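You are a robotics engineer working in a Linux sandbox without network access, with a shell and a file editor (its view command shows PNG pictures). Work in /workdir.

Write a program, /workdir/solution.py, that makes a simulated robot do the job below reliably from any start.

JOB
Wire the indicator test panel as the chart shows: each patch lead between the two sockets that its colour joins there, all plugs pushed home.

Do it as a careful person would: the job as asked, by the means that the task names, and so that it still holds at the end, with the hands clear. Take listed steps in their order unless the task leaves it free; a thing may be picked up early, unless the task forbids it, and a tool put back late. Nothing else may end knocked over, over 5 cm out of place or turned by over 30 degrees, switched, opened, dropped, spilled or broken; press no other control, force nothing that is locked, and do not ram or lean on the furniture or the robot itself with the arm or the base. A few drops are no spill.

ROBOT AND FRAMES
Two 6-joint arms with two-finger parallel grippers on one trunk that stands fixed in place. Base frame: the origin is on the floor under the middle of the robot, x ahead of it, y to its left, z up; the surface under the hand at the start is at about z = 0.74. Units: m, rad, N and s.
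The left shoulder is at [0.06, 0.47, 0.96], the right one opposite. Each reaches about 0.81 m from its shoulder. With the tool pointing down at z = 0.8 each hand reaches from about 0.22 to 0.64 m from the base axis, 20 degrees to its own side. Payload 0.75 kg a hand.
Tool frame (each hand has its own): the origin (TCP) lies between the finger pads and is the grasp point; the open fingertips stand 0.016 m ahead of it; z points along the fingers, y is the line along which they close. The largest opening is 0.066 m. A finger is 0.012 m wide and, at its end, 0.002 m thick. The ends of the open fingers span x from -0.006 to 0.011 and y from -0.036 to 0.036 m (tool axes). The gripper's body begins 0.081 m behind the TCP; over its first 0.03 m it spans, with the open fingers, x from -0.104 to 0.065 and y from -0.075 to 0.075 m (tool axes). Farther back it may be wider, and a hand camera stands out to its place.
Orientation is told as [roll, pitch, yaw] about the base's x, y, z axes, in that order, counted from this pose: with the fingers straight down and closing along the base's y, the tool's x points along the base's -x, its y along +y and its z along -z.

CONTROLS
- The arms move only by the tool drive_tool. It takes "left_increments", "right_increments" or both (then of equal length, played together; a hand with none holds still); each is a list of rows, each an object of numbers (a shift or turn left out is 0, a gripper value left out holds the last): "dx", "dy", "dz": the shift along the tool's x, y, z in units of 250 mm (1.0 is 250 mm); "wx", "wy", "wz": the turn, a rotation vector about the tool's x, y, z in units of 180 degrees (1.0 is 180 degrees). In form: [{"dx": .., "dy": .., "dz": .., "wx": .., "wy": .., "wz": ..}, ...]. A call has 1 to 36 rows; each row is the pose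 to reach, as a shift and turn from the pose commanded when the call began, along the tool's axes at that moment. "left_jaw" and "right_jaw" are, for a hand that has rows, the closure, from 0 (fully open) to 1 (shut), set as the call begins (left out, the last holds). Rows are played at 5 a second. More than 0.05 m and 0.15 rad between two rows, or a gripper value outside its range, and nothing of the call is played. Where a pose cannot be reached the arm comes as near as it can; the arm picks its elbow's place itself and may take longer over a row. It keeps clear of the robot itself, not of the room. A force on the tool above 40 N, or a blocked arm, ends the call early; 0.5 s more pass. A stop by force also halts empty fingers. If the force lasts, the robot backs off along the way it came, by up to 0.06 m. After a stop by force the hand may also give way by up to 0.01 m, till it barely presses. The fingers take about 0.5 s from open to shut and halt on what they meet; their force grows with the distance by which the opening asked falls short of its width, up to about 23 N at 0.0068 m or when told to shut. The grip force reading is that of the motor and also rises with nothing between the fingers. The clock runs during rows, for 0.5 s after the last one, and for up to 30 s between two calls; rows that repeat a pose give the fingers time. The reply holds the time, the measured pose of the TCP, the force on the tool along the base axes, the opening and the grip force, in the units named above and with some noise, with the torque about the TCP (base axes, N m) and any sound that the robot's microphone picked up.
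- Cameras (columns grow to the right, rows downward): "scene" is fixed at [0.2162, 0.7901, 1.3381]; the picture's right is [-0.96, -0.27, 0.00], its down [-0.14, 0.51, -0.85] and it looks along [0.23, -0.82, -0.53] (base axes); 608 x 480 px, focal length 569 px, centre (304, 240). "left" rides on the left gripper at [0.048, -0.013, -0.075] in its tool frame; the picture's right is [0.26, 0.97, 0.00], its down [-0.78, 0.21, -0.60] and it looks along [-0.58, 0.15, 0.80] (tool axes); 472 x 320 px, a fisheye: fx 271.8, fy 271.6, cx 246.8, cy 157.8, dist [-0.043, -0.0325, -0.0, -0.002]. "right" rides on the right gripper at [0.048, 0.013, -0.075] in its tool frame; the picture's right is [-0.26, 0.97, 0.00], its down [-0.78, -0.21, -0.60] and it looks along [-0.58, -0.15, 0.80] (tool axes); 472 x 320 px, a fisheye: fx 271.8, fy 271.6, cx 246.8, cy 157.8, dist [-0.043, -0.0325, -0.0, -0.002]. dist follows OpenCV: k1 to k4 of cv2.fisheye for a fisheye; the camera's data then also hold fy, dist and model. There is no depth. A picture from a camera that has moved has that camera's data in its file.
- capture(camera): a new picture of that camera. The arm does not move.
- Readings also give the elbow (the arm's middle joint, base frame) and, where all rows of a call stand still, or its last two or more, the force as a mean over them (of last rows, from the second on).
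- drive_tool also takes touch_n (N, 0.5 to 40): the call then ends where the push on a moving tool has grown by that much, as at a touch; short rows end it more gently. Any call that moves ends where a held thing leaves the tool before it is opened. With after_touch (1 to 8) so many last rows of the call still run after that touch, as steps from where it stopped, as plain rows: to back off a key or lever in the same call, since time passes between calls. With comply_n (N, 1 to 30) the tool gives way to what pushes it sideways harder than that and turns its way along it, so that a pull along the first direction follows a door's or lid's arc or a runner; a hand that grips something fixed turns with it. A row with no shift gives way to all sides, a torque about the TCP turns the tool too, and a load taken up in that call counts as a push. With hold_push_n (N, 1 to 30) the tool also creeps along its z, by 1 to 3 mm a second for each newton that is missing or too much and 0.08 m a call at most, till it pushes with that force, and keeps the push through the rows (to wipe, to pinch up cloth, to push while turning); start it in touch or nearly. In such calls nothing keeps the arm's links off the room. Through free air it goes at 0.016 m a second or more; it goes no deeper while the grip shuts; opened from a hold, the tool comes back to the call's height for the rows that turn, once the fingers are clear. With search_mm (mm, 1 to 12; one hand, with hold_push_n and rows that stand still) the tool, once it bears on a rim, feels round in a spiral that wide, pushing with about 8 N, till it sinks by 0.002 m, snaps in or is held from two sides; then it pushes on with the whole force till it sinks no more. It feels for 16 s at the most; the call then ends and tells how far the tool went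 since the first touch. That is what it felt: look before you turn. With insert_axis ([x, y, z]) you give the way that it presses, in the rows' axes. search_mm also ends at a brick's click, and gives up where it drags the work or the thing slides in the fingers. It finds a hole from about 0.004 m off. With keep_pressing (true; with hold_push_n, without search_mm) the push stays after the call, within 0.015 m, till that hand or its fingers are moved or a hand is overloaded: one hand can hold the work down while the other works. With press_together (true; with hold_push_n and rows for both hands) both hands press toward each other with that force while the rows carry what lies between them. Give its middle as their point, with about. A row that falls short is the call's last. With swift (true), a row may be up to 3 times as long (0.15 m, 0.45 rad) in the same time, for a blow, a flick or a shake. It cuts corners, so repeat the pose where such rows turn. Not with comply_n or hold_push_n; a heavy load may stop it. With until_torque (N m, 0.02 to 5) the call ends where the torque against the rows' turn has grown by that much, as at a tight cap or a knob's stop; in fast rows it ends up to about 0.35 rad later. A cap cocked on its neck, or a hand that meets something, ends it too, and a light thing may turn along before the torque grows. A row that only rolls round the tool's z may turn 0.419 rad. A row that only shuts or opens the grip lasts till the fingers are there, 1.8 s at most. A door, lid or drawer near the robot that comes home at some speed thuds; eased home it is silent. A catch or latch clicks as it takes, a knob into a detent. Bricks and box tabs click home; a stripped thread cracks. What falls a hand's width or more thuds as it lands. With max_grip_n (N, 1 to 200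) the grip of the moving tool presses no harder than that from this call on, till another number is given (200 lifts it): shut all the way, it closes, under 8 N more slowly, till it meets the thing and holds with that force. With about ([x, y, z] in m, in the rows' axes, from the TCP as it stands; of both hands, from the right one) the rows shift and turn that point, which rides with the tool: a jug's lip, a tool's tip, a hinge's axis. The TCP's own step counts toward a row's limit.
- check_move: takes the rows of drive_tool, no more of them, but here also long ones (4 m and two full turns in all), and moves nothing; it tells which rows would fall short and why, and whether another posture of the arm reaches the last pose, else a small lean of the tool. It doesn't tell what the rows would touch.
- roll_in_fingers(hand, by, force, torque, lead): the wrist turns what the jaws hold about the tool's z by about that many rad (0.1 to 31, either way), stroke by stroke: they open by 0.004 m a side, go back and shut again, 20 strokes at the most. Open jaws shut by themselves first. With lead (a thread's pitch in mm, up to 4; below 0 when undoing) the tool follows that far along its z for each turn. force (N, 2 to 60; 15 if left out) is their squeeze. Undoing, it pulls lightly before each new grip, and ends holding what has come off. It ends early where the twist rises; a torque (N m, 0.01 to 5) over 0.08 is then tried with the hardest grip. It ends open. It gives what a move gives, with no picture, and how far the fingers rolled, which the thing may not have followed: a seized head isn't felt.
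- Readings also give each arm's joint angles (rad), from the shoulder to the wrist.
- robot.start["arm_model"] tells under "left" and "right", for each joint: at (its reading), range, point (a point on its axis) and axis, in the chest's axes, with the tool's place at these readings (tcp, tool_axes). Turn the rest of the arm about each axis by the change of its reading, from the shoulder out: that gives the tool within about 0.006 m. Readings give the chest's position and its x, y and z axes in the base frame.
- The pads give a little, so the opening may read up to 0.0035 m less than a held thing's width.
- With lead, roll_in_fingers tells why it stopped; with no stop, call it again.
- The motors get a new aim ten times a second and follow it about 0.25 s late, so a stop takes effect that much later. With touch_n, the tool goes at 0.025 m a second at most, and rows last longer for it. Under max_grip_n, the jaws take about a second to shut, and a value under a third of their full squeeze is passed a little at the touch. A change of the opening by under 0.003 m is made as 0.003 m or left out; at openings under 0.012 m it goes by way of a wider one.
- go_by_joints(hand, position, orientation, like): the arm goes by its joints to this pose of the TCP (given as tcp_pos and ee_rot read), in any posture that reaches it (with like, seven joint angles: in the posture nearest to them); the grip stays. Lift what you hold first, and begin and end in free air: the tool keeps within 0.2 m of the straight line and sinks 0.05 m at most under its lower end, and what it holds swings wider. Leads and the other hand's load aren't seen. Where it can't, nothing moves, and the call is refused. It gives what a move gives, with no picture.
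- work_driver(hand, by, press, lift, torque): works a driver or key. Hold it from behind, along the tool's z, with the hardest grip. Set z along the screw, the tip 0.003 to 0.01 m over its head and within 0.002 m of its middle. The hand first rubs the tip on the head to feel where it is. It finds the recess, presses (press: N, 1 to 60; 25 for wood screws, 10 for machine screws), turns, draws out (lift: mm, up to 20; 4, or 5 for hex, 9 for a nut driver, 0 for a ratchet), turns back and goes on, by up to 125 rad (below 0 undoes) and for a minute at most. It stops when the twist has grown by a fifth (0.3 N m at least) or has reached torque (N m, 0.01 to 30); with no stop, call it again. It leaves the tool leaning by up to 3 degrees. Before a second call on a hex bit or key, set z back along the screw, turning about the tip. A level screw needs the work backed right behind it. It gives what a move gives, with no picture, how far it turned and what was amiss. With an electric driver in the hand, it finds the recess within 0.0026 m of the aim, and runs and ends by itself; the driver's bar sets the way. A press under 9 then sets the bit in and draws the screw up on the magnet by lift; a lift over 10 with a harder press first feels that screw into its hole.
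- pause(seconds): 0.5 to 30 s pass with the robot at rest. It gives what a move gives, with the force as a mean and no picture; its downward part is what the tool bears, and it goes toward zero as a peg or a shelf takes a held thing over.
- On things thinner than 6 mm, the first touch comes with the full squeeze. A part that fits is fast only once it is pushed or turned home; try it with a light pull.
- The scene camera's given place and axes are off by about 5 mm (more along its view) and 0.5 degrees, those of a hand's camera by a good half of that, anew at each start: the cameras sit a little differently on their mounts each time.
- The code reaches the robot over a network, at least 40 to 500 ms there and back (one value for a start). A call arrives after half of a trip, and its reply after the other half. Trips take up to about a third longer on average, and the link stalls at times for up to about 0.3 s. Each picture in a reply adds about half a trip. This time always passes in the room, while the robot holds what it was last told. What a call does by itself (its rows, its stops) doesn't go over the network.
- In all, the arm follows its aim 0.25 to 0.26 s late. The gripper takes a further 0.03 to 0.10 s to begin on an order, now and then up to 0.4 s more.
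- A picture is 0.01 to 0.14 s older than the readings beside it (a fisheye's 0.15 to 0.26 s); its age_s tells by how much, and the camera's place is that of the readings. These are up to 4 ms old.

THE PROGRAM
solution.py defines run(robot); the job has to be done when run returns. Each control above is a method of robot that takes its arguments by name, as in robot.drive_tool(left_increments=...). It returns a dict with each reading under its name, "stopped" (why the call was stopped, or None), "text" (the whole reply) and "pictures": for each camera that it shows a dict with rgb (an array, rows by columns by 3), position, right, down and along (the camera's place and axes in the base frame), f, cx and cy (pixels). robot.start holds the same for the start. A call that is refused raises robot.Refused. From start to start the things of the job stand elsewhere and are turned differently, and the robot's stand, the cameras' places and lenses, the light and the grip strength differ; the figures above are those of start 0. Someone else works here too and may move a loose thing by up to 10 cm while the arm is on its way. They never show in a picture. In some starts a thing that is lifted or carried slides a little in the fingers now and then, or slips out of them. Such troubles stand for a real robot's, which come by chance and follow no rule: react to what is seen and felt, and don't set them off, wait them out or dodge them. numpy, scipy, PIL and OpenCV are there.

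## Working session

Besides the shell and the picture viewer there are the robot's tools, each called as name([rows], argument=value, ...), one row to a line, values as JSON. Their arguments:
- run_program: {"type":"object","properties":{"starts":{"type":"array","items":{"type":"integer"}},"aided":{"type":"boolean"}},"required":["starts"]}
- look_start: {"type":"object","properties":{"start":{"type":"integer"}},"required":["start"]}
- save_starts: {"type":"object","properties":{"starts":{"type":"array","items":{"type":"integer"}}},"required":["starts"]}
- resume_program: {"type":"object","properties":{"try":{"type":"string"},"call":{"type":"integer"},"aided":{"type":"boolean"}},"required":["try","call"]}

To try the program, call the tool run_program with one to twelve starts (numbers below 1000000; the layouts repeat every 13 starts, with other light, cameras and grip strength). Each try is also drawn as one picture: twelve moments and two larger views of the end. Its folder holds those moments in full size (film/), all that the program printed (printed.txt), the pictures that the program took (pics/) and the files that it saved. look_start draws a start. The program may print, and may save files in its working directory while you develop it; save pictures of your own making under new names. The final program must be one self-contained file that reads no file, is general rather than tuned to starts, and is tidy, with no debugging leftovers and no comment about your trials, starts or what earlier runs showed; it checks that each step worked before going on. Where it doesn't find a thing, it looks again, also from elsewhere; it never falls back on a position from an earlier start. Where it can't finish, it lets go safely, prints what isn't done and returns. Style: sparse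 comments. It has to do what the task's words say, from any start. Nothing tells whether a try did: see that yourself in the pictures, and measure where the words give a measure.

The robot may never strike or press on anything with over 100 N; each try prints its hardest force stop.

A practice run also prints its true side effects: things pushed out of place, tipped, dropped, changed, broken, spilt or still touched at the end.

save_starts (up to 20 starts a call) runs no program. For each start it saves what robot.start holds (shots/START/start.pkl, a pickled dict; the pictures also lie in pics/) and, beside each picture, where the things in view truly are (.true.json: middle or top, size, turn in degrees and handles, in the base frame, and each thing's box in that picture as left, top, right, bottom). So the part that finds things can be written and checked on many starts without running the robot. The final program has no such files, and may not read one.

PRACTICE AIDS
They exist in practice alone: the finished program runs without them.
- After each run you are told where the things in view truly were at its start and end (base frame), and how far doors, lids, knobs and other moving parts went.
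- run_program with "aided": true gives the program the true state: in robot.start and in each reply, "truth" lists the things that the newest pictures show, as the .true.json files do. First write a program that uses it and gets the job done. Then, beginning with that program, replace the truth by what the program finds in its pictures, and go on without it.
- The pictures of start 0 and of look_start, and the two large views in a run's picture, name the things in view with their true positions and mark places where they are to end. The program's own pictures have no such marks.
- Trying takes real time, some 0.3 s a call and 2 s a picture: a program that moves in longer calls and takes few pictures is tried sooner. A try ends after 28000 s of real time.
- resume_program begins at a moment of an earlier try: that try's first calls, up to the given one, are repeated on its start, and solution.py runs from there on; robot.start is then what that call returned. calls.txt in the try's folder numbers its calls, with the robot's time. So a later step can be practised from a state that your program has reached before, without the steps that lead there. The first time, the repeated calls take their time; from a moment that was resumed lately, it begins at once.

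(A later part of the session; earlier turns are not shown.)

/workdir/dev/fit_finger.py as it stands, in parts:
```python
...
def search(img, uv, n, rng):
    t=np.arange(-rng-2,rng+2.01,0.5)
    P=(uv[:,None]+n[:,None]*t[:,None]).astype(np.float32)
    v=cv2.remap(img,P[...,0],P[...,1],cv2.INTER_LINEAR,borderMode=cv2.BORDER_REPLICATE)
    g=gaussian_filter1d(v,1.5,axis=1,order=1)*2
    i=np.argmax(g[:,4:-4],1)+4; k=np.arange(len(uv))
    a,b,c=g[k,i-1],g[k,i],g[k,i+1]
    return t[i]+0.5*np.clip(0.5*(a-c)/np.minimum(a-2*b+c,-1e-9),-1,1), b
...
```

```bash
cd /workdir; cat src/40_arm.py
```

```text
# ---------------------------------------------------------------- the arms

class Mishap(Exception):
    """A step didn't go as planned."""


class LostTouch(Mishap):
    """The robot stopped because the fingers lost touch with what lay between them."""


@contextlib.contextmanager
def noting_mishaps():
    """Ends a step that goes wrong, so that the work can go on after it."""
    try:
        yield
    except Mishap as mishap:
        print(f"Setback: {mishap}.")
        plog('MISHAP', mishap)  #DBG


HAND_CORNERS = np.array([[x, side * y, z] for side in (1, -1) for x, y, z in (
    (-0.002, 0.013, 0.016), (0.008, 0.013, 0.017), (-0.01, 0.02, -0.007), (-0.02, 0.03, -0.033), (-0.029, 0.04, -0.058),
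    (0.027, 0.04, -0.057), (-0.104, 0.03, -0.081), (-0.08, 0.03, -0.081), (-0.055, 0.03, -0.081), (-0.03, 0.075, -0.081),
    (0.03, 0.075, -0.081), (0.07, 0.03, -0.07))])


def touches_panel(place, axes):
    """Whether the hand comes too close to the panel or to the fittings on its top."""
    x, y, z = (place + HAND_CORNERS @ axes.T).T
    return bool(np.any((np.abs(y) < PANEL_HALF + 0.02) & (((x > -0.001) & (z < 0.088)) | ((x > 0.02) & (z < 0.118)))))


def between(start, end, longest, widest):
    """Evenly spaced poses that lead from one pose to another."""
    shift, rotation = end[0] - start[0], turn_between(start[1], end[1])
    count = int(np.ceil(max(np.linalg.norm(shift) / longest, np.linalg.norm(rotation) / widest, 1)))
    return [(start[0] + share * shift, turn(share * rotation) @ start[1]) for share in np.arange(1, count + 1) / count]


class Linkage:
    """An arm's kinematics in the base frame, as its motors read them."""

    def __init__(self, model, chest):
        self.joints = joints = [i for i, axis in enumerate(model["axis"]) if np.any(axis)]
        self.home = np.array(model["at"])[joints]
        self.limits = np.array(model["range"])[joints]
        self.points = np.array(model["point"])[joints] + chest
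        self.axes = unit(np.array(model["axis"])[joints])
        self.tcp = np.array(model["tcp"]) + chest
        u, _, vt = np.linalg.svd(np.array(model["tool_axes"]).T)
        self.tool = u @ vt
        upper, fore = self.points[[2, 4]] - self.points[[1, 2]]
        self.straight_elbow = self.home[2] - np.arccos(unit(upper) @ unit(fore))
        self.arm_length = np.linalg.norm(upper) + np.linalg.norm(fore)
        self.hand_length = np.linalg.norm(self.tcp - self.points[4])

    def forward(self, angles):
        """The tool's place, its axes and the Jacobian."""
        rotation, shift, axes, points = np.eye(3), np.zeros(3), [], []
        for step, axis, point in zip(turn(self.axes * (angles - self.home)[:, None]), self.axes, self.points):
            axes.append(rotation @ axis)
            points.append(rotation @ point + shift)
            shift = shift + rotation @ (point - step @ point)
            rotation = rotation @ step
        place = rotation @ self.tcp + shift
        return place, rotation @ self.tool, np.vstack([np.cross(axes, place - np.array(points)).T, np.array(axes).T])

    def solve(self, place, axes, angles):
        """Joint angles for a pose, near the given ones, and what is left of the way."""
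        for _ in range(40):
            at, rotation, jacobian = self.forward(angles)
            miss = np.r_[place - at, turn_between(rotation, axes)]
            if np.abs(miss).max() < 1e-6:
                break
            step = np.linalg.solve(jacobian.T @ jacobian + 1e-5 * np.eye(6), jacobian.T @ miss)
            angles = angles + step / max(1.0, np.abs(step).max() / 0.4)
        return angles, np.abs(miss).max()


class Friction:
    """How far each joint stays behind its command: a band whose middle and half width are learnt."""

    HALVES = np.array([0.0015, 0.018, 0.004, 0.0015, 0.002, 0.001])
    NOISE = np.array([0.001, 0.0012, 0.0018, 0.003, 0.003, 0.004])

    def __init__(self):
        self.band = np.column_stack([[0.0, 0.018, 0.003, 0.0, 0.0, 0.0], self.HALVES])
        self.cov = np.array([variances(0.006, 0.2 * half) for half in self.HALVES])

    def lag(self, directions):
        return self.band[:, 0] - directions * self.band[:, 1]

    def loosen(self, amount):
        self.cov[:, 0, 0] += amount ** 2
        self.cov[:, 1, 1] += (35 * amount * self.HALVES) ** 2
        self.cov[1, 0, 1] = self.cov[1, 1, 0] = self.cov[1, 0, 1] + 0.5 * amount ** 2

    def learn(self, directions, lags):
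        """Lags far from the expected ones count for little, as the arm may have been held back."""
        for joint in np.flatnonzero(directions):
            row = np.array([1.0, -directions[joint]])
            surprise = lags[joint] - row @ self.band[joint]
            gain = self.cov[joint] @ row / max(row @ self.cov[joint] @ row + self.NOISE[joint] ** 2, (surprise / 3) ** 2)
            self.band[joint] += gain * surprise
            self.cov[joint] -= np.outer(gain, row @ self.cov[joint])
        self.band[:, 1] = np.clip(self.band[:, 1], 0.4 * self.HALVES, 1.6 * self.HALVES)


class Hand:
    """One arm with its gripper and camera. Poses given and returned are true ones, in the panel's frame."""

    OPENING = 0.066
    STIFFNESS = np.array([230.0, 130.0, 350.0, 65.0, 90.0, 20.0])
    REST = np.array([0.002, 0.002, 0.002, 0.008, 0.008, 0.008])

    def __init__(self, robot, name, snapped):
        self.robot, self.name, self.snapped = robot, name, snapped
        self.side = 1 if name == "left" else -1
        self.linkage = Linkage(robot.start["arm_model"][name], np.array(robot.start["chest position"]))
        self.angles = self.linkage.home
        self.read(robot.start)
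        place, axes = self.linkage.forward(self.angles)[:2]
        self.command = (place, axes)
        view = View(robot.start["pictures"][name])
        self.given_mount = (axes.T @ (view.position - place), axes.T @ view.axes)
        self.mount = self.given_mount
        self.friction, self.directions, self.was_stopped = Friction(), np.ones(6), False
        self.origin, self.to_panel = np.zeros(3), np.eye(3)
        # Errors of the readings: shift of the base (3), joint offsets (6), sag under gravity (6), the rest (6).
        self.errors = np.zeros(21)
        self.errors_cov = variances([0.015] * 3, [0.03, 0.02, 0.03, 0.06, 0.06, 0.06], [1e-4, 0.05, 0.05, 0.1, 0.15, 0.02],
                                    self.REST)
        self.seen_at = self.pose()

    def read(self, reply):
        self.width = reply[self.name + "_width"]
        self.force = np.array(reply[self.name + "_wrist_force"])  #DBG
        axes = Rotation.from_euler("xyz", reply[self.name + "_ee_rot"]).as_matrix() @ FINGERS_DOWN
        guess = np.array(reply[self.name + "_joint angles"])[self.linkage.joints]
        self.angles = self.linkage.solve(np.array(reply[self.name + "_tcp_pos"]), axes, guess)[0]

    def listen(self, reply):
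        """Notes the socket at which a plug was heard to snap in."""
        if "snap" in str(reply.get("heard")):
            self.snapped.add(int(np.abs(SOCKET_Y - self.pose()[0][1]).argmin()))
        return reply

    def _levers(self, angles):
        _, axes, jacobian = self.linkage.forward(angles)
        return -(jacobian[:3].T + np.cross(jacobian[3:].T, -0.12 * axes[:, 2]))[:, 2]

    def _bend(self, angles):
        return self.errors[3:9] + self.errors[9:15] * self._levers(angles)

    def pose(self, angles=None):
        angles = self.angles if angles is None else angles
        place, axes, _ = self.linkage.forward(angles + self._bend(angles))
        return (self.to_panel @ (place - self.origin) + self.errors[:3] + self.errors[15:18],
                turn(self.errors[18:]) @ self.to_panel @ axes)

    def angles_for(self, place, axes, near):
        """The readings at which the tool truly has this pose, and what is left of the way."""
        place = self.to_panel.T @ (place - self.errors[:3] - self.errors[15:18]) + self.origin
        bent, miss = self.linkage.solve(place, self.to_panel.T @ turn(-self.errors[18:]) @ axes, near + self._bend(near))
        return bent - self._bend(bent - self._bend(bent)), miss

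    def posture(self, place, axes):
        """The readings for a pose, with the elbow up and the wrist bent downward; None if there are none."""
        offset = self.origin + place - self.linkage.points[1]
        if np.linalg.norm(offset - self.linkage.hand_length * axes[:, 2]) > self.linkage.arm_length + 0.04:
            return None
        swing = -np.arctan2(offset[1], offset[0])
        spin = wrap(swing + np.arctan2(-axes[0, 1], axes[1, 1]))
        angles, miss = self.angles_for(place, axes, np.array([swing, -0.6, 1.7, 0.0, 0.9, spin]))
        angles[5] = wrap(angles[5])
        return angles if miss < 1e-4 else None

    def strain(self, place, axes):
        """How hard a pose is for the arm: 0 if easy, infinite if out of reach or too close to the panel."""
        angles = None if touches_panel(place, axes) else self.posture(place, axes)
        if angles is None:
            return np.inf
        room = np.minimum(angles - self.linkage.limits[:, 0], self.linkage.limits[:, 1] - angles).min()
        margins, elbow = np.array([room - 0.1, angles[4] - 0.2]), angles[2] - self.linkage.straight_elbow
        if margins.min() < 0 or elbow < 0.3:
            return np.inf
        return float((np.clip(1 - margins / [0.2, 0.3], 0, 1) ** 2).sum() + 1 / np.sin(min(elbow, np.pi / 2)) - 1)

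    def picture(self):
        """A picture placed in the tool frame."""
        view = View(self.listen(self.robot.capture(camera=self.name))["pictures"][self.name])
        axes = view.axes @ self.given_mount[1].T
        self.angles = self.linkage.solve(view.position - axes @ self.given_mount[0], axes, self.angles)[0]
        return view.placed(*self.mount)

    def in_room(self, view):
        place, axes = self.pose()
        return view.placed(place + axes @ self.mount[0], axes @ self.mount[1])

    def locate(self, view):
        """Learns the arm's errors from the panel's face in the view; tells whether it was found."""
        place, axes = self.pose()
        way = np.linalg.norm(place - self.seen_at[0]) + 0.2 * np.linalg.norm(turn_between(self.seen_at[1], axes))
        kept = np.r_[np.ones(15), np.full(6, np.exp(-0.04 - way / 0.25))]
        self.errors = self.errors * kept
        self.errors_cov = self.errors_cov * np.outer(kept, kept) + np.diag(np.r_[np.zeros(15), self.REST ** 2] * (1 - kept ** 2))
        jacobian = np.kron(np.eye(2), self.to_panel) @ self.linkage.forward(self.angles + self._bend(self.angles))[2]
        effect = np.hstack([np.eye(6)[:, :3], jacobian, jacobian * self._levers(self.angles), np.eye(6)])
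        self.cov = effect @ self.errors_cov @ effect.T
        spread = np.sqrt(np.diag(self.cov))
        span = np.clip(3 * (spread[:3] + 0.25 * spread[3:].max()), 0.012, 0.06)
        fit = locate_by_face(self.in_room(view), self.pose()[0], self.cov, np.r_[span, min(0.16, 3 * spread[5])])
        found = fit is not None and fit.surprise < 7
        if found:
            gain = self.errors_cov @ effect.T @ np.linalg.inv(self.cov)
            self.errors = self.errors + gain @ fit.x[:6]
            self.errors_cov = self.errors_cov - gain @ (self.cov - fit.cov[:6, :6]) @ gain.T
            self.cov = fit.cov[:6, :6]
        self.seen_at, self.face_fit = self.pose(), fit
        return found

    def look(self):
        """A picture placed in the panel's frame, with the fingers masked."""
        view = self.picture()
        view.clear[finger_mask(view, self.width)] = 0
        before = self.pose()  #DBG
        self.located = self.locate(view)
        note_view(self, self.in_room(view), before)  #DBG
        return self.in_room(view)

    def drive(self, commands, width=None):
        """Plays commanded poses of the base frame; raises Mishap where the robot stops."""
        poses = [self.command]
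        for pose in commands:
            poses += between(poses[-1], pose, 0.045, 0.14)
        for start in range(1, len(poses), 36):
            (place, axes), batch = self.command, poses[start:start + 36]
            order = {self.name + "_increments": [
                dict(zip(("dx", "dy", "dz", "wx", "wy", "wz"),
                         np.r_[axes.T @ (p - place) / 0.25, axes.T @ turn_between(axes, a) / np.pi].tolist()))
                for p, a in batch]}
            if width is not None:
                order[self.name + "_jaw"] = float(np.clip(1 - width / self.OPENING, 0, 1))
            try:
                reply = self.robot.drive_tool(**order)
            except self.robot.Refused as refusal:
                raise Mishap(f"a move of the {self.name} arm was refused: {refusal}") from refusal
            self._follow(reply, batch[-1])

    def _follow(self, reply, command):
        self.read(reply)
        self.listen(reply)
        self.command = command
        if reply["stopped"]:
            self.command = self.linkage.forward(self.angles - self.friction.lag(0))[:2]
            self.friction.loosen(0.01)
            self.was_stopped = True
            reason = reply["stopped"].split(";")[0]
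            raise (LostTouch if "left the tool" in reason else Mishap)(f"the {self.name} arm {reason}")

    def grip(self, width):
        self.drive([self.command] * 3, width)

    def jump(self, place, axes):
        """Goes through free air by the joints, after which the command is known exactly."""
        friction = Friction() if self.was_stopped else self.friction
        angles = self.posture(place, axes) - friction.lag(0)
        goal = self.linkage.forward(angles)[:2]
        like = np.zeros(7)
        like[self.linkage.joints] = angles
        orientation = Rotation.from_matrix(goal[1] @ FINGERS_DOWN).as_euler("xyz")
        try:
            reply = self.robot.go_by_joints(hand=self.name, position=goal[0].tolist(), orientation=orientation.tolist(),
                                            like=like.tolist())
        except self.robot.Refused:
            self.move((place, axes))
        else:
            self.friction, self.was_stopped = friction, False
            self._follow(reply, goal)

    def _path(self, poses, step):
        """Joint angles along straight lines; on the way the wrist turns as the joints would have it."""
        place, path = self.pose()[0], [self.angles]
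        for goal, axes in poses:
            first, last = path[-1], self.posture(goal, axes)
            if last is None:
                raise Mishap(f"a place is out of the {self.name} arm's reach")
            count = int(np.ceil(max(np.linalg.norm(goal - place) / step, np.abs(last - first).max() / 0.12, 1)))
            for share in np.arange(1, count) / count:
                angles = first + share * (last - first)
                path.append(self.angles_for(place + share * (goal - place), self.pose(angles)[1], angles)[0])
            path.append(last)
            place = goal
        return path

    def _load(self, angles, push):
        """By how much the soft joints have to be led for the tool to give a push."""
        return self.linkage.forward(angles)[2][:3].T @ self.to_panel.T @ push / self.STIFFNESS

    def rock(self, pose, push, sway):
        """Pushes while swaying along the panel's face, which frees a pin from a rim or from jamming."""
        angles = self._path([pose], 1.0)[-1]
        t = np.arange(20)
        sway = sway * np.minimum(1, np.minimum(t + 1, t[::-1]) / 3)
        pushes = push + np.outer(sway * np.sin(t * 2 * np.pi / 6.5), Y) + np.outer(1.2 * sway * np.sin(t * 2 * np.pi / 10), Z)
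        lag = self.friction.lag(0.3 * self.directions)
        self.drive([self.linkage.forward(angles + self._load(angles, each) - lag)[:2] for each in pushes])

    def move(self, *poses, step=0.03, rest=2, width=None, push=None, slack=0.03):
        """Goes through the poses, leading each joint by its friction and by the push that the hand is to give."""
        path = self._path(poses, step)
        load = 0.0 if push is None else self._load(path[-1], push)
        stuck_at, commands = path[0], []
        for before, angles in zip(path, path[1:]):
            reverses = (stuck_at - angles) * self.directions > 1.5 * Friction.NOISE
            reverses &= push is None
            self.directions = np.where(reverses, -self.directions, self.directions)
            stuck_at = np.where((angles - stuck_at) * self.directions > 0, angles, stuck_at)
            lead = load - self.friction.lag(self.directions)
            commands += [self.linkage.forward(q + lead)[:2] for q in ((before, angles) if reverses[1] else (angles,))]
        self.drive(commands + commands[-1:] * rest, width)
        plog('  go', self.name[0], poses[-1][0] * 1000, 'err', (self.pose()[0] - poses[-1][0]) * 1000, np.degrees(turn_between(poses[-1][1], self.pose()[1])), 'F', self.force, 'w', self.width)  #DBG
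        if np.linalg.norm(self.pose()[0] - poses[-1][0]) > slack:
            raise Mishap(f"the {self.name} arm didn't get where it was sent")
        if push is None and rest:
            self.friction.loosen(0.001 + 0.01 * np.abs(path[-1] - path[0]).max())
            lags = self.angles - self.linkage.solve(*self.command, self.angles)[0]
            went = (path[-1] - path[0]) * self.directions > 0
            self.friction.learn(self.directions * (went | (len(poses) > 1) | (len(path) > 4)), lags)
```

```bash
cd /workdir; cat src/70_job.py
```

```text
# ---------------------------------------------------------------- the job

TABLE_Z = 0.74
# Places over the table from which it is searched, each with the hand's tilt: the usual ones, and more for a close search.
SURVEY = [(-0.19, y, 0.17, -8) for y in (0.27, 0.16, 0.05, -0.06, -0.17, -0.28)]
CLOSE_SURVEY = [(x, y, z, tilt) for y in (0.38, 0.3, 0.21, 0.11, 0.0, -0.11, -0.22, -0.31, -0.38)
                for x, z, tilt in ((-0.11, 0.13, -10), (-0.24, 0.15, -25))]
# The cost of gripping a plug so far behind its front.
BODY_GRIPS = {0.009: 0.45, 0.013: 0.0, 0.017: 0.15, 0.021: 0.55}
TAIL_GRIPS = {0.035: 0.0, 0.048: 0.15, 0.062: 0.5}
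MOST_MOVES = 36


def lies_on_table(plug):
    x, y, _ = plug.middle
    return -0.305 < x < -0.004 and abs(y) < 0.42 and (plug.at(PIN)[0] < 0.004 or abs(y) > PANEL_HALF)


class Job:
    def __init__(self, robot):
        self.robot, self.snapped = robot, set()
        self.hands = [Hand(robot, name, self.snapped) for name in ("left", "right")]
        self.set_origin(np.array([0.53, 0.0, TABLE_Z]))
        self.sockets, self.leads, self.spots, self.failures, self.begun = [], [], [], [], None

    def set_origin(self, origin):
        self.origin = origin
        for hand in self.hands:
            hand.origin = origin
            hand.seen_at = hand.pose()

    def park(self, hand):
        hand.jump(np.array([0.27, 0.34 * hand.side, 0.9]) - self.origin, tool_axes(0.0))

    def withdraw(self, hand):
        """Opens the fingers, takes them up out of any loop, and parks the hand."""
        for attempt in range(3):
            with noting_mishaps():
                if hand.width < STRADDLE - 0.004:
                    hand.grip(STRADDLE)
                place, axes = hand.pose()
                if attempt:
                    hand.move(nose_up(hand, np.array([-0.08, place[1], 0.17]), np.zeros(3), 30)[1] or (place, axes), step=0.015)
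                elif place[2] < 0.1:
                    clear = place + 0.035 * unit(Z - axes[2, 1] * axes[:, 1]) - 0.006 * X * (place[0] > -0.04)
                    hand.move((clear, axes), (np.array([min(clear[0], -0.07), clear[1], max(clear[2], 0.12)]), axes), step=0.015, rest=0)
                self.park(hand)
                return

    @staticmethod
    def lookout(hand, x, y, z, tilt):
        """The pose for a picture from this place; None if it is out of reach."""
        def pose(lean):
            return np.array([x, y, z]), tool_axes(np.radians(tilt), 0.0, lean)

        cost, lean = easiest_lean(hand, TABLE_LEANS, lambda lean: [pose(lean)])
        return pose(lean) if np.isfinite(cost) else None

    def look_from(self, hand, x, y, z, tilt):
        pose = self.lookout(hand, x, y, z, tilt) or (np.array([x, y, z]), tool_axes(np.radians(tilt)))
        hand.move(pose, step=0.04, width=hand.OPENING)
        return hand.look()

    def scene(self):
        view = View(self.robot.capture(camera="scene")["pictures"]["scene"])
        return view.placed(view.position - self.origin, view.axes)

    def overviews(self):
        """Views of the panel from afar, for as long as more are asked for."""
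        for _ in range(3):
            yield self.scene()
        for hand, y in itertools.product(self.hands, (0.15, 0.05)):
            hand.move((np.array([0.3, y * hand.side, 0.98]) - self.origin, tool_axes(0.5)), step=0.04)
            view = hand.in_room(hand.picture())
            self.park(hand)
            yield view

    def find_panel(self):
        """Sets the origin, and gives the view that showed the panel."""
        for view in self.overviews():
            fit = locate_by_face(view, np.zeros(3), variances(0.1, 0.2, 0.01, 0.005, 0.005, 0.1), (0.09, 0.2, 0.02, 0))
            if fit:
                self.set_origin(self.origin - fit.x[:3] * [1, 1, 0])
                plog('origin', self.origin * 1000, int(fit.inliers.sum()), fit.share, np.degrees(fit.x[3:6]))  #DBG
                return view.placed(view.position + fit.x[:3], view.axes)
        raise Mishap("the panel wasn't found")

    def chart_views(self, first):
        yield first
        yield self.scene()
        for hand, (x, z, tilt) in itertools.product(self.hands, ((-0.15, 0.27, 70), (-0.2, 0.24, 60))):
            view = self.look_from(hand, x, 0.14 * hand.side - self.origin[1], z, tilt)
            self.park(hand)
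            yield view

    def find_wiring(self, first):
        colours = next(filter(None, map(read_chart, self.chart_views(first))), None)
        if colours is None:
            raise Mishap("the chart couldn't be read")
        self.sockets = [Socket(number, colour) for number, colour in enumerate(colours)]
        self.leads = [Lead(colour, self.sockets) for colour in COLOURS]

    def calibrate(self, hand):
        """Finds the hand camera's true mount, and the arm's errors."""
        views = []
        for y, tilt in ((0.3, 10), (0.18, -12)):
            hand.move((np.array([-0.22, y * hand.side - self.origin[1], 0.2]), tool_axes(np.radians(tilt))), step=0.04, rest=1)
            views.append(hand.picture())
        position, share = fit_mount(views[0], np.max([view.rgb.mean(axis=2) for view in views], axis=0), hand.width)
        plog('mount', (position - hand.mount[0]) * 1000, share)  #DBG
        hand.mount = (position, hand.mount[1])
        y = 0.15 * hand.side - self.origin[1]
        self.look_from(hand, -0.22, y, 0.17, 15)
        self.look_from(hand, -0.14, y, 0.1, 15)
        self.park(hand)

    def survey(self, stations):
        tables = []
        for hand in self.hands:
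            own = [s for s in stations if (s[1] + self.origin[1] > 0) == (hand.side > 0) and self.lookout(hand, *s)]
            tables += [TableView(self.look_from(hand, *station)) for station in sorted(own, key=lambda s: -s[1] * hand.side)]
            self.park(hand)
        return tables

    def failures_at(self, plug):
        return [back for other, back in self.failures if other.colour == plug.colour and other.near(plug, 0.02)]

    def plugged(self):
        return [socket for socket in self.sockets if socket.gap is not None]

    def holds(self, lead, fit, table, backs):
        """A lying plug's place for each way to grip it, the best first."""
        failed, places = [back for back in self.failures_at(fit.plug) if back in backs], []
        for back, cost in backs.items():
            place = Place(fit.plug, None, back, table.clutter(fit.plug, back))
            place.doubt = (cost + 1.5 * len(failed) + 0.8 * failed.count(back) + 2.0 * (fit.inliers.sum() < 41)
                           + CLUTTER_COST * place.clutter[lead.colour] + SHADE_COST * place.shade(lead.plugged))
            places.append(place)
        return sorted(places, key=lambda place: hindrance(place, self.leads))

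    def lying_plugs(self, tables, lead):
        """The places of a lead's loose plugs, as far as they are clearly seen."""
        fits = [(fit, table) for table in tables for fit in table.plugs(lead.colour)
                if fit.inliers.sum() >= 30 and fit.share > 0.55 and lies_on_table(fit.plug)]
        fits.sort(key=lambda f: 60 * np.linalg.norm(f[0].plug.middle - f[1].view.position) - f[0].inliers.sum())
        places = []
        for fit, table in fits:
            if len(places) + len(lead.plugged) < 2 and not any(fit.plug.near(place.plug, 0.016) for place in places):
                places.append(self.holds(lead, fit, table, BODY_GRIPS)[0])
                places[-1].tails = self.holds(lead, fit, table, TAIL_GRIPS)
                plog('seen', lead.colour, fit.plug.at(-0.012)[:2] * 1000, round(np.degrees(fit.plug.yaw)), int(fit.inliers.sum()), places[-1].back, {c[0]: round(v, 2) for c, v in places[-1].clutter.items() if v > 0.03}, tstr(fit.plug))  #DBG
        return places

    def find_loose_plugs(self, tables):
        """Tells whether at least one was found of each lead that isn't wired yet."""
        unwired = [lead for lead in self.leads if len(lead.plugged) < 2]
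        for lead in self.leads:
            lead.loose = self.lying_plugs(tables, lead) if lead in unwired else []
        return all(lead.loose for lead in unwired)

    def free_spots(self, crowding, colour):
        """The clearest place for a plug of this colour in each strip of the table."""
        grid = plane_grid(LYING_Z * Z, -Y, -X, np.arange(-0.27, 0.271, 0.005), np.arange(0.1, 0.191, 0.015)).reshape(-1, 3)
        x, y, _ = (grid + self.origin).T
        costs = CLUTTER_COST * crowding(grid - 0.006 * X) + 6 * np.abs(x - 0.4)
        strips = np.round(np.sign(y) * np.abs(y / 0.03) ** 0.75)
        best = [np.where(strips == strip, costs, np.inf).argmin() for strip in np.unique(strips)]
        return [Place(Plug(colour, grid[index] + BODY / 2 * X, X), doubt=costs[index]) for index in best]

    def tugs(self, crowding, tail):
        """The moves that draw a plug by its tail into the open."""
        move, plug = tail.taking(self.hands), tail.plug
        for distance, yaw in itertools.product((0.04, 0.07), np.radians(range(0, 360, 30))) if move.start else ():
            shift = distance * heading(yaw)
            landing = Place(Plug(plug.colour, plug.front + shift, plug.axis))
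            swept = plug.at(-tail.back) + np.outer((0.25, 0.5, 0.75, 1.0), shift)
            if lies_on_table(landing.plug) and np.isfinite(move.hand.strain(*move.grip.pose(landing.plug))):
                cost = (CLUTTER_COST * (crowding(landing.plug.middle[None])[0] + crowding(swept).mean())
                        + SHADE_COST * landing.shade(self.plugged()) + 15 * abs(landing.plug.middle[0] + 0.14)
                        + 1.5 * len(self.failures_at(landing.plug)) + min(landing.taking(self.hands).cost, 2 * MOVE_COST))
                yield dearer(move, hindrance(tail, self.leads) + cost, landing=landing)

    def next_move(self, closely):
        """The lead to work on and its next move, or None."""
        tables = self.survey(SURVEY)
        if not self.find_loose_plugs(tables) or closely:
            tables += self.survey(CLOSE_SURVEY)
            self.find_loose_plugs(tables)
        for lead in sorted(best_order(self.leads, self.hands), key=lambda lead: not (lead.plugged or lead is self.begun)):
            crowding = crowding_of(tables, lead.colour)
            self.spots = self.free_spots(crowding, lead.colour)
            route = Route(lead, self.hands, self.spots)
            move = cheapest(dearer(route.next_move(place), hindrance(place, self.leads))
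                            for place in lead.loose if place.shade(self.plugged()) < 1)
            plog('PLAN', ''.join(l.colour[0] for l in best_order(self.leads, self.hands)), lead.colour, move.cost, [round(float(hindrance(p, self.leads)), 1) for p in lead.loose], ' '.join('%s%.1f' % ((s.plug.middle[:2] * 100).round().astype(int), s.doubt) for s in self.spots))  #DBG
            trouble = hindrance(move.start, self.leads) if move.start else np.inf
            if trouble > MOVE_COST:
                tugging = cheapest(way for place in lead.loose for tail in place.tails[:2] for way in self.tugs(crowding, tail))
                plog('PLAN tug', trouble, tugging.cost)  #DBG
                move = tugging if tugging.cost + 1 < trouble else move
            if move.start:
                note_plan(tables, self.leads, self.spots, move)  #DBG
                return lead, move
        return None

    @staticmethod
    def seating(hand, socket):
        return easiest_lean(hand, SOCKET_LEANS, lambda lean: [seat_pose(socket.socket, lean, gap) for gap in (0.0, 0.025)])

    def is_home(self, socket):
        """A plug is home if it is seen flush with the panel, or nearly so after it was heard to snap in."""
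        slack = 0.0007 + 0.0003 * min(socket.extra_presses, 3) if socket.socket in self.snapped else 0.0005
        return socket.gap is not None and socket.gap < slack

    def seat(self, hand, socket):
        """With the hand at the socket: presses its plug till it is home. Tells whether a plug was seen there."""
        number, (cost, lean) = socket.socket, self.seating(hand, socket)
        best_hand = cost < min(self.seating(other, socket)[0] for other in self.hands) + 0.5
        for presses in range(4):
            gap = gap_at_socket(hand.look(), socket.plug.colour, number)
            if gap is None:
                return False
            socket.gap = gap
            if gap > 0.0024:
                self.snapped.discard(number)
            if self.is_home(socket) or presses == 3 or not best_hand:
                return True
            socket.extra_presses += number in self.snapped
            socket.force = min(press_home(hand, number, lean, gap, socket.force + 3 * min(socket.extra_presses, 2)), 20)

    def inspect_socket(self, hand, socket):
        number, lean = socket.socket, self.seating(hand, socket)[1]
        hand.move(seat_pose(number, lean, 0.03, 0.06), step=0.03, width=WIDE)
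        hand.look()
        for behind, above in ((0.0, 0.03), (0.012, 0.02), (0.0, 0.045)):
            hand.move(seat_pose(number, lean, behind, above), step=0.015)
            if self.seat(hand, socket):
                break
        else:
            socket.gap = None
            self.snapped.discard(number)
        hand.move(seat_pose(number, lean, 0.005, 0.04), step=0.015, rest=0)

    def inspect(self, sockets):
        """Goes from socket to socket, and seats the plugs that aren't home."""
        for hand in self.hands:
            own = [s for s in sockets if hand is min(self.hands, key=lambda h: self.seating(h, s)[0])]
            for socket in own:
                for _ in range(3):
                    with noting_mishaps():
                        self.inspect_socket(hand, socket)
                        break
                    self.withdraw(hand)
            if own:
                self.withdraw(hand)

    def lay_aside(self, held):
        """Lays a plug down where it was taken, or else on a clear spot nearby, from where it can be taken afresh."""
        hand, grip, plug = held.hand, held.grip, held.now()
        ways = sorted(((spot.doubt + 12 * abs(spot.y - plug.front[1]) + cost, spot.plug, end_grip) for spot in self.spots
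                       for tilt, (cost, end_grip) in spot.grips(hand, grip.backward).items() if tilt == grip.tilt), key=lambda w: w[0])
        for _, spot, end_grip in [(0, held.lay, grip)] * (2 if held.lay else 0) + ways[:3]:
            with noting_mishaps():
                (place, axes), plug = hand.pose(), held.now()
                if plug.middle[2] < 0.033:
                    hand.move(grip.pose(plug, 0.001), step=0.006)
                else:
                    hand.move((place - max(0.0, plug.front[0] + 0.06) * X, axes), step=0.008, rest=0)
                    put_down(held, spot, end_grip)
                return

    def carry(self, lead, move, held):
        goal, grip = move.goal, held.grip
        lift(held)
        if move.landing or held.ridden:
            rear_up(held)
        if move.landing:
            hoist(held, move.landing.plug)
        held.lay = None
        if move.landing:
            self.spots = [spot for spot in self.spots if abs(spot.y - move.landing.y) > 0.04]
            lay_out(held, move.landing.plug, goal.plug)
        if goal.socket is None:
            lead.relays.append(goal.plug)
            put_down(held, goal.plug, Grip(grip.tilt, move.end_grip.lean, grip.back, grip.backward))
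        else:
            self.snapped.discard(goal.socket)
            goal.gap = max(PIN - plug_in(held, goal.socket, move.end_grip.lean), 0.003)

    def carry_out(self, lead, move):
        _, start, goal, hand, grip, _, landing = move
        plog('MOVE', hand.name, start.plug.colour, start.plug.middle[:2] * 1000, '>', goal and (goal.socket, goal.plug.middle[:2] * 1000), 'land', move.landing and move.landing.plug.middle[:2] * 1000, 'tilt/lean', np.degrees([grip.tilt, grip.lean, move.end_grip.lean if goal else 0]), grip.back, grip.backward)  #DBG
        held, self.begun = None, None
        with noting_mishaps():
            if goal:
                held = take(hand, start.plug, grip)
                self.carry(lead, move, held)
            else:
                tug(hand, start.plug, grip, landing.plug)
            self.begun = lead
            if goal in self.sockets:
                self.seat(hand, goal)
        if not goal:
            self.failures += [(place.plug, grip.back) for place in (start, landing)]
        elif not self.begun:
            self.failures.append((start.plug, grip.back))
        if held and held.is_held() and not self.begun:
            self.lay_aside(held)
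        self.withdraw(hand)
        if held and goal in self.sockets and not self.is_home(goal):
            self.inspect([goal])

    def undone(self):
        return [socket for socket in self.sockets if not self.is_home(socket)]

    def wire(self):
        stalls = 0
        for _ in range(MOST_MOVES):
            with noting_mishaps():
                move = any(s.gap is None for s in self.sockets) and self.next_move(closely=stalls > 0)
                if move:
                    stalls = 0
                    self.carry_out(*move)
                    continue
                self.inspect(self.sockets)
                stalls += 1
                if not self.undone() or stalls == 4:
                    return
                continue
            for hand in self.hands:
                self.withdraw(hand)

    def run(self):
        for hand in self.hands:
            self.park(hand)
        overview = self.find_panel()
        for hand in self.hands:
            self.calibrate(hand)
        self.find_wiring(overview)
        self.wire()
        plog('END', [s.socket for s in self.undone()], {s.socket: s.gap and round(s.gap * 1000, 1) for s in self.sockets}, self.snapped)  #DBG
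        with noting_mishaps(): note_plan(self.survey(SURVEY), [], [], None)  #DBG


def run(robot):
    job = Job(robot)
    try:
        job.run()
    except Mishap as mishap:
        for hand in job.hands:
            job.withdraw(hand)
        print(f"Not done: no lead is wired, since {mishap}.")
        return
    for socket in job.undone():
        state = "isn't in" if socket.gap is None else "isn't seen to be home in"
        print(f"Not done: the {socket.plug.colour} plug {state} {SOCKET_NAMES[socket.socket]}.")
    if not job.undone():
        print("All four leads are wired as the chart shows, and all plugs are home.")
```

```bash
cd /workdir; cat dev/hook.py; cat dev/build.sh; cat dev/rng.py; cat dev/presses.py; ls runs/018_start97
```

```text
# ======== development hook
import pickle, traceback, time
np.set_printoptions(precision=1, suppress=True, linewidth=200)
def _same(a, b):
    if isinstance(a, dict): return isinstance(b, dict) and a.keys() == b.keys() and all(_same(a[k], b[k]) for k in a)
    if isinstance(a, (list, tuple)): return isinstance(b, (list, tuple)) and len(a) == len(b) and all(_same(x, y) for x, y in zip(a, b))
    return a == b or (isinstance(a, float) and abs(a - b) < 1e-5)
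class Diverged(BaseException): pass
class Rec:
    def __init__(s, robot):
        s.r = robot; s.Refused = robot.Refused; s.old = []
        if RESUME: s.old = pickle.load(open(RESUME[0], 'rb'))[:RESUME[1] + 1]
        s.start = s.old[0][2] if s.old else robot.start
        s.log = [('start', {}, s.start)]; s.truth = s.start.get('truth')
    def __getattr__(s, name):
        def f(**kw):
            k = len(s.log)
            if k < len(s.old):
                if s.old[k][0] != name or not _same(s.old[k][1], kw): plog('DIVERGED', name, s.old[k][0]); print('DIVERGED at', k); raise Diverged()
                r = s.old[k][2]
            else:
                try: r = getattr(s.r, name)(**kw)
                except s.Refused as e: plog('REFUSED', name, str(e)[:300]); raise
            s.log.append((name, kw, r))
            if r.get('truth') is not None: s.truth = r['truth']
            if r.get('stopped'): plog('STOPPED', r['stopped'])
            extra = [l for l in r.get('text', '').split('\n') if l and not l.startswith(('stops so far', 'time', 'left', 'right', 'chest', 'taken', 'stopped'))]
            if extra: plog('TEXT', extra)
            return r
        return f
REC = None
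def plog(*a):
    with open('dbg.txt', 'a') as f: print('[%d]' % (len(REC.log) - 1), *[round(float(x), 4) if isinstance(x, (float, np.floating)) else x for x in a], file=f)
VIEWS = []; ORG = [np.zeros(3)]
def note_view(h, v, before):
    P, A = h.pose(); f = h.face_fit; ORG[0] = h.origin
    d = (P - before[0]) * 1000
    if not h.located or np.abs(d).max() > 2.5: plog('  look', h.name[0], h.located, 'corr', d, np.degrees(turn_between(before[1], A)), 'sd', np.sqrt(np.diag(h.cov))[:3] * 1000, f and (int(f.inliers.sum()), round(float(f.share), 2), round(float(f.surprise), 1)))
    VIEWS.append((len(REC.log) - 1, h.name, v, P, A, h.width, REC.truth))
def tstr(p):
    ts = [t for t in REC.truth or [] if t['name'].endswith(p.colour + ' banana plug')]
    if not ts: return ''
    t = min(ts, key=lambda t: np.linalg.norm(np.array(t['centre']) - ORG[0] - p.at(-0.012)))
    return 'TRUE %s %d %d' % ((np.array(t['centre']) - ORG[0]) * 1000, t['yaw'] - 90, t['tilt'])
MOST_MOVES = 24; MAPS = []
def top_picture(tables):
    nearest = np.argmin([np.where(t.seen, t.range, np.inf) for t in tables], axis=0)
    ims = np.array([t.view.rectify(TABLE)[0] * t.seen[..., None] for t in tables])
    return np.ascontiguousarray(np.take_along_axis(ims, nearest[None, ..., None], axis=0)[0]).astype(np.uint8)
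def note_plan(tables, leads, spots, move):
    im = top_picture(tables); px = lambda p: tuple(int(round(float(a))) for a in table_cells(np.r_[p[:2], 0]))
    for l in leads:
        for e in l.loose: cv2.circle(im, px(e.plug.at(PIN)), 2, (0, 0, 255), -1)
    for s in spots: cv2.circle(im, px(s.plug.middle), 2, (255, 255, 255), 1)
    if move: cv2.arrowedLine(im, px(move.start.plug.middle), px(move.goal.plug.middle if move.goal else move.landing.plug.middle), (255, 0, 255), 1, tipLength=0.05)
    if move: cv2.circle(im, px(move.start.plug.at(-move.start.back)), 3, (255, 0, 255), -1)
    if move and move.landing: cv2.circle(im, px(move.landing.plug.middle), 7, (255, 0, 255), 1)
    cv2.putText(im, str(len(REC.log) - 1), (70, 260), 0, 0.5, (255, 0, 255))
    MAPS.append(im[:, 65:-65]); ims = MAPS + [0 * MAPS[0]] * (-len(MAPS) % 3)
    cv2.imwrite('maps.png', np.vstack([np.hstack(ims[i:i + 3]) for i in range(0, len(ims), 3)])[..., ::-1])
def VARIANT():
    w = (0.0065, 0.0035)[(sum(n == 'go_by_joints' for n, _, _ in REC.log) // 3) % 2]; plog('  squeeze', w); return w
_run = run
def run(robot):
    global REC
    REC = Rec(robot)
    try:
        _run(REC)
    except Diverged:
        pass
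    except Exception:
        plog(traceback.format_exc()); print('CRASH', traceback.format_exc()[-600:])
    finally:
        pickle.dump(REC.log, open('log.pkl', 'wb'))
        pickle.dump([(i, n, {k: x for k, x in v.__dict__.items() if k not in ('rgb', 'clear')}, P, A, w, t) for i, n, v, P, A, w, t in VIEWS], open('views.pkl', 'wb'))
#!/bin/bash
# build.sh "extra files" [run call]
cd /workdir
cat src/*.py $1 dev/hook.py > solution.py
if [ -n "$2" ]; then echo "RESUME = ('/workdir/runs/$2/log.pkl', $3)" >> solution.py; else echo "RESUME = None" >> solution.py; fi
python3 -c "import solution"
import sys,re
run=sys.argv[1]; a,b=int(sys.argv[2]),int(sys.argv[3]); pat=sys.argv[4] if len(sys.argv)>4 else '.'
n=0
for l in open(f'/workdir/runs/{run}/dbg.txt'):
    m=re.match(r'\[(\d+)\]',l)
    if m and a<=int(m.group(1))<=b and re.search(pat,l) and n<60:
        n+=1; print(re.sub(r' +',' ',l.rstrip()).replace('[ ','[').replace(' (the readings are from after the stop); the commanded pose is now the measured one','')[:150])
import sys,glob,re
for f in sorted(glob.glob(f'/workdir/runs/{sys.argv[1]}_*/dbg.txt')):
    out=[]; cur=None; sock=None; hand='?'
    for l in open(f):
        m=re.search(r'\]   go (.)',l)
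        if m: hand=m.group(1)
        m=re.search(r'socket (\d) gap',l)
        if m: sock=m.group(1)
        m=re.search(r'press (\S+) miss \[(.*?)\] F \[.*?\] (\S+) TRUE \[.*?\] (-?\d+) (\d+)',l)
        if m:
            mi=[float(x) for x in m.group(2).split()]
            if cur is None: cur=dict(s=sock,h=hand,e='-',rows=[]); out.append(cur)
            cur['rows'].append((int(m.group(1)),mi,float(m.group(3)),int(m.group(4)),int(m.group(5))-90))
        elif 'snap' in l and cur: cur['e']='S'
        elif 'STOPPED' in l and cur: cur['e']=cur['e'].strip('-')+('F' if 'force on' in l else 'L'); cur=None
        elif 'socket' in l or 'MOVE' in l: cur=None
    def fmt(c):
        r=c['rows'][-2] if len(c['rows'])>1 and 'S' in c['e'] else c['rows'][-1]
        return '%s%s:%d%s w%.0f y%+.1f z%+.1f(%d,%d)'%(c['s'],c['h'],c['rows'][-1][0],c['e'],r[2]*1e4,r[1][1],r[1][2],r[3],r[4])
    print(f.split('/')[-2][-2:],' | '.join(fmt(c) for c in out))
calls.txt
dbg.txt
film
film.png
log.pkl
maps.png
pics
printed.txt
solution.py
views.pkl
```

```bash
cd /workdir; cat > dev/pr2.py <<'EOF'
import sys,glob,re
from collections import defaultdict
tot=defaultdict(lambda: defaultdict(int))
for f in sorted(glob.glob(f'/workdir/runs/{sys.argv[1]}_*/dbg.txt')):
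    out=[]; cur=None; sock=None; hand='?'; gap=None
    for l in open(f):
        m=re.search(r'\]   go (.)',l)
        if m: hand=m.group(1)
        m=re.search(r'socket (\d) gap (\S+)',l)
        if m:
            sock=m.group(1); gap=float(m.group(2))
            if cur: cur['after']=gap; cur=None
        m=re.search(r'squeeze (\S+)',l)
        if m: cur=dict(s=sock,h=hand,q=float(m.group(1))*1000,e='',gap=gap,after=np.nan if 0 else None,rows=[]); out.append(cur)
        m=re.search(r'press (\S+) miss',l)
        if m and cur: cur['rows'].append(float(m.group(1))); cur['e']+='.'
        elif 'snap' in l and 'TEXT' in l and cur: cur['e']+='S'
        elif 'STOPPED' in l and cur: cur['e']+=('F' if 'force on' in l else 'L')
    print(f.split('/')[-2][-3:],' | '.join('%s%s q%.0f %.1f>%s %s%s'%(c['s'],c['h'],c['q'],c['gap'],'%.1f'%c['after'] if c['after'] is not None else '?',int(c['rows'][-1]) if c['rows'] else '',c['e']) for c in out))
    for c in out:
        t=tot[c['q']]; t['n']+=1; t['F']+='F' in c['e']; t['S']+='S' in c['e']; t['SF']+='S' in c['e'] and 'F' in c['e']; t['L']+='L' in c['e']
print({k:dict(v) for k,v in tot.items()})
EOF
python3 dev/pr2.py 018
```

```text
101 3l q6 7.5>1.9 17....F | 3l q6 1.9>0.7 17..S.. | 6r q4 6.6>0.3 23....S.. | 0l q6 6.3>-0.1 11S.. | 2l q6 5.2>0.4 14.S.. | 1l q6 6.0>0.0 14.S.. | 4l q4 5.2>-0.4 14..S.F | 7r q6 6.7>-0.4 17..S.. | 5r q4 6.7>1.2 20.....F | 5r q6 1.2>1.0 14.S.. | 5r q6 1.0>0.0 17.
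103 0l q6 5.7>3.7 23......F | 0l q6 3.7>-0.3 14.S.. | 2l q4 5.1>-0.2 14.S.. | 1l q6 6.6>3.2 26LL.......F | 1l q6 3.2>2.4 26.......F | 1l q4 2.4>2.5 26.......F | 1l q4 2.5>6.8 26......S.F | 4l q6 6.8>3.5 26.......F | 4l q4 3.5>1.8 26.......F | 4l q4 1.8>0.2 20...S.. | 7r q4 6.3>-0.6 26......S.F | 5r q6 6.2>-0.2 23....S.. | 3l q4 6.3>1.2 14.S.. | 3l q4 1.2>0.9 17. | 6r q6 6.7>0.5 20...S.. | 1l q4 3.4>-0.1 23......F
t89 7r q6 6.0>0.4 14.S.. | 5r q4 6.1>0.1 14.S.. | 3l q6 6.4>3.3 23......F | 3l q6 3.3>2.6 23......F | 3l q6 2.6>0.1 26......S.F | 6r q6 6.0>0.8 14.S.. | 6r q6 0.8>0.3 17. | 0l q4 5.2>-0.2 17..S.. | 2l q6 6.7>-0.4 23L....S.. | 4r q4 7.0>2.3 23......F | 4l q4 2.3>0.6 26.......FS | 1l q6 4.9>0.4 14.S.. | 3l q4 0.7>1.1 11. | 3l q4 1.1>1.1 17. | 4l q4 1.0>1.2 11. | 4l q4 1.2>0.6 17.
t90 0l q6 5.4>0.2 17..S.. | 2l q4 5.8>0.2 20...S.. | 1l q6 4.3>2.9 14...FS | 1l q6 2.9>-0.0 26.......F | 4l q4 5.6>0.3 17..S.. | 7r q4 6.9>-0.6 23....S.. | 5r q6 6.5>-0.1 23L.L..L...FS | 3l q6 6.4>0.2 23L.....S.F | 6r q4 7.2>0.2 23....S..
t91 0l q6 5.7>-0.0 14.S.. | 2l q4 6.0>-0.6 20...S.. | 1l q6 5.2>-0.3 23.....S.F | 4l q4 5.9>0.2 20...S.. | 7r q6 6.7>0.0 14.S.. | 5r q4 5.6>-0.2 17..S.. | 3l q6 6.0>-0.1 26......S.F | 6r q4 6.1>0.5 23.....S.F
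t92 5r q6 6.2>0.3 14.S.. | 7r q4 5.9>-0.0 17..S.. | 1l q4 6.2>-0.2 14.S.. | 4l q6 6.2>-0.1 20...S.. | 3l q4 6.7>2.7 26.......F | 3l q4 2.7>0.5 14.S.. | 6r q6 5.0>0.6 20...S.. | 0l q4 6.1>-0.3 20...S.. | 2l q6 5.9>0.2 17..S.. | 3l q6 0.8>0.9 17.
t93 3l q6 6.6>4.9 23......F | 3l q6 4.9>0.5 32........S.F | 6r q4 6.3>1.7 23......F | 6r q6 1.7>-0.0 17..S.. | 2l q6 5.5>-0.1 11S.. | 0l q4 6.0>1.5 23......F | 0l q4 1.5>-0.1 11S.. | 4l q4 6.2>0.0 20....S.F | 1l q6 5.1>0.4 14.S.. | 5r q4 6.4>4.0 14...F | 5r q6 4.0>-0.6 26......S.F | 7r q4 6.5>-0.1 23.....S.F | 3l q6 1.2>1.3 11LLL. | 3l q6 1.3>0.4 17.
t94 0l q6 5.2>0.5 14.S.. | 2l q4 6.2>0.7 17..S.. | 7r q6 6.0>-0.5 23L.....S.F | 5r q4 7.0>-0.1 23.....S.F | 3l q6 6.1>0.0 23.....S.F | 6r q4 6.5>0.3 23....S.. | 4r q6 4.6>0.2 17..S.. | 1l q6 6.0>0.9 17..S.. | 1l q6 0.9>0.7 20.
t95 1l q6 9.8>1.3 20...S.. | 1l q6 1.3>1.0 23. | 4l q6 6.6>4.4 17....F | 4l q6 4.4>-0.2 20....S.F | 7r q6 6.2>0.5 17..S.. | 5r q4 6.7>4.0 20.....F | 5l q4 4.0>2.2 23......F | 5l q4 2.2>2.0 17....F | 5l q6 2.0>7.2 20L.....F | 3l q6 6.5>1.1 23....S.. | 3l q6 1.1>-0.1 F | 6r q6 6.7>3.7 23L......F | 6r q6 3.7>2.3 29........F | 6r q6 2.3>-0.1 23.....S.F | 0l q6 5.3>0.4 14L.S.. | 2l q4 5.7>1.1 11S.. | 2l q4 1.1>0.2 14. | 5l q4 1.6>0.3 17..S..
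t97 7r q6 7.1>-0.2 23....S.. | 5r q4 5.5>-0.7 20...S.. | 4r q6 6.7>-1.0 23L.....S.F | 1l q4 6.2>0.0 29......S.. | 3l q6 5.9>0.8 23....S.. | 3l q6 0.8>1.0 23. | 3l q6 1.0>0.9 26. | 6r q6 6.0>0.4 17..S.. | 0l q4 4.4>-0.3 14.S.. | 2l q6 6.3>3.5 29........F | 2l q6 3.5>3.5 32.........F | 2l q4 3.5>3.5 20.....F | 2l q4 3.5>-0.7 26.......F | 2l q6 3.3>3.5 32.........F | 2l q6 3.5>3.5 23......F | 2l q6 3.5>0.2 26.......F | 2l q4 3.1>3.2 29........F | 2l q6 3.2>3.5 26.......F | 2l q6 3.5>-0.0 26.......F | 2l q4 3.4>3.4 26.......F | 2l q4 3.4>3.2 26.......F | 2l q6 3.2>0.2 20.....F | 2l q4 3.4>3.6 23......F | 2l q4 3.6>3.5 23......F | 2l q4 3.5>0.4 23......F
t98 7r q6 6.6>-0.1 23....S.. | 5r q4 7.0>-0.6 17..S.. | 1l q4 6.0>0.7 20...S.. | 4l q6 7.1>2.5 17LL....F | 4l q6 2.5>-0.1 17..S.. | 3l q4 5.4>0.6 23.....S.F | 0l q6 5.3>0.4 11S.. | 6r q4 6.6>0.1 23....S.. | 2l q6 5.9>0.2 14LL.S..
t99 7r q6 6.1>2.0 26LL.......F | 7r q6 2.0>-0.7 14.S.. | 5r q4 6.3>1.4 20.....F | 5r q4 1.4>-0.3 23.....S.F | 3l q4 6.2>1.4 14.S.. | 3l q4 1.4>1.2 17. | 3l q4 1.2>1.4 23. | 6r q6 6.5>0.3 20...S.. | 0l q4 5.8>0.5 23....S.. | 2l q6 6.5>0.4 26.....S.. | 4r q4 7.4>1.7 17....F | 4l q4 1.7>-0.2 11S.. | 1l q6 5.7>1.3 23LL....S.. | 1l q6 1.3>0.7 23.
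{6.5: {'n': 88, 'F': 37, 'S': 54, 'SF': 13, 'L': 14}, 3.5: {'n': 71, 'F': 32, 'S': 41, 'SF': 10, 'L': 0}}
```

```bash
cd /workdir; grep -n "socket 2\|MOVE\|END" runs/018_start97/dbg.txt | cut -c1-150 | sed 's/  */ /g' | tail -45; cat runs/018_start97/printed.txt | tail -5
```

```text
30:[35] MOVE right green [-68.1 -80.6] > (7, array([ -14.5, -251.5])) land [-190. -115.] tilt/lean [20. 8. 0.] 0.013 False
121:[120] MOVE right green [-114.5 -63.2] > (5, array([ -14.5, -106.5])) land None tilt/lean [25. 0. 10.] 0.009 False
231:[214] MOVE right yellow [-122.5 -198.8] > (4, array([-14.5, -38.5])) land [-190. 40.] tilt/lean [20. 0. 30.] 0.013 False
333:[310] MOVE left yellow [-160.7 31.9] > (1, array([-14.5, 183.5])) land None tilt/lean [20. -0. -0.] 0.017 False
417:[387] MOVE left black [-77.9 256.4] > (3, array([-14.5, 38.5])) land [-175. -85.] tilt/lean [ 15. -0. -10.] 0.013 False
527:[501] MOVE left black [-152.5 12.9] > None land [-222.5 12.9] tilt/lean [20. -0. 0.] 0.062 False
556:[535] MOVE right black [-235.2 -56.1] > (6, array([ -14.5, -183.5])) land None tilt/lean [15. 8. 10.] 0.013 False
631:[602] MOVE left red [-108.8 70.9] > (0, array([-14.5, 251.5])) land [-190. 160.] tilt/lean [20. -0. -0.] 0.021 False
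711:[684] MOVE left red [-180.8 147.5] > (2, array([-14.5, 106.5])) land None tilt/lean [15. -0. -0.] 0.013 False
763:[724] socket 2 gap 6.2521 [-0.4 0.3] [0.8 1. ] 0.96 53 TRUE [-26.2 100.9 40. ] 1 91
782:[748] socket 2 gap 3.489 [-0. 0.] [-0.4 0.2] 1.0 55 TRUE [-23.2 101.9 40. ] 0 91
802:[773] socket 2 gap 3.5274 [0. 0.1] [-0.5 0.2] 1.0 55 TRUE [-23.2 101.9 40. ] 0 91
818:[794] socket 2 gap 3.4763 [0. 0.1] [-0.4 0.6] 0.98 54 TRUE [-23.2 101.9 40. ] 0 91
844:[828] socket 2 gap 3.3142 [0. 0.1] [-0.3 0.2] 1.0 55 TRUE [-23.2 101.9 40. ] 0 90
864:[853] socket 2 gap 3.5483 [0. 0.] [-0.5 0. ] 0.93 51 TRUE [-23.2 101.9 40. ] 0 91
881:[875] socket 2 gap 3.5292 [0. 0.1] [-0.3 0.4] 1.0 55 TRUE [-23.2 101.9 40. ] 0 91
929:[937] socket 2 gap 3.1274 [0.1 0.1] [-0.5 0.1] 1.0 55 TRUE [-23.2 101.9 40. ] 0 91
948:[961] socket 2 gap 3.2441 [0. 0.1] [-0.4 0.1] 1.0 55 TRUE [-23.2 101.9 40. ] 0 91
966:[984] socket 2 gap 3.4861 [0. 0.1] [-0.5 0.3] 1.0 55 TRUE [-23.2 101.9 40. ] 0 91
1014:[1046] socket 2 gap 3.3839 [0.1 0. ] [-0.6 -0.3] 0.98 54 TRUE [-23.2 101.9 40. ] 0 91
1032:[1069] socket 2 gap 3.3701 [0.1 0.1] [-0.7 0.5] 1.0 55 TRUE [-23.2 101.9 40. ] 0 91
1050:[1092] socket 2 gap 3.2259 [-0.1 0.1] [-0.1 0.2] 0.98 54 TRUE [-23.2 101.9 40. ] 0 91
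1096:[1152] socket 2 gap 3.3531 [0.1 0.1] [-0.5 0.4] 1.0 55 TRUE [-23.2 101.9 40. ] 0 91
1113:[1174] socket 2 gap 3.5639 [0.3 0.1] [-0.6 0.2] 1.0 55 TRUE [-23.2 101.9 40. ] 0 91
1130:[1196] socket 2 gap 3.4733 [0. 0.1] [-0. 0.2] 0.98 54 TRUE [-23.2 101.9 40. ] 0 91
1167:[1243] END [2] {0: np.float64(-0.4), 1: np.float64(-0.4), 2: np.float64(3.5), 3: np.float64(0.4), 4: np.float64(-0.1), 5: np.float64(-0.2), 6: np
Setback: the left arm stopped in row 15 (left hand): the force on the tool passed its limit at 40 N (the readings are from after the stop).
Setback: the left arm stopped in row 6 (left hand): the force on the tool passed its limit at 40 N (the readings are from after the stop).
Setback: the left arm stopped in row 20 (left hand): the force on the tool passed its limit at 40 N (the readings are from after the stop).
Setback: the left arm stopped in row 20 (left hand): the force on the tool passed its limit at 40 N (the readings are from after the stop).
Not done: the red plug isn't seen to be home in BATTERY +.
```

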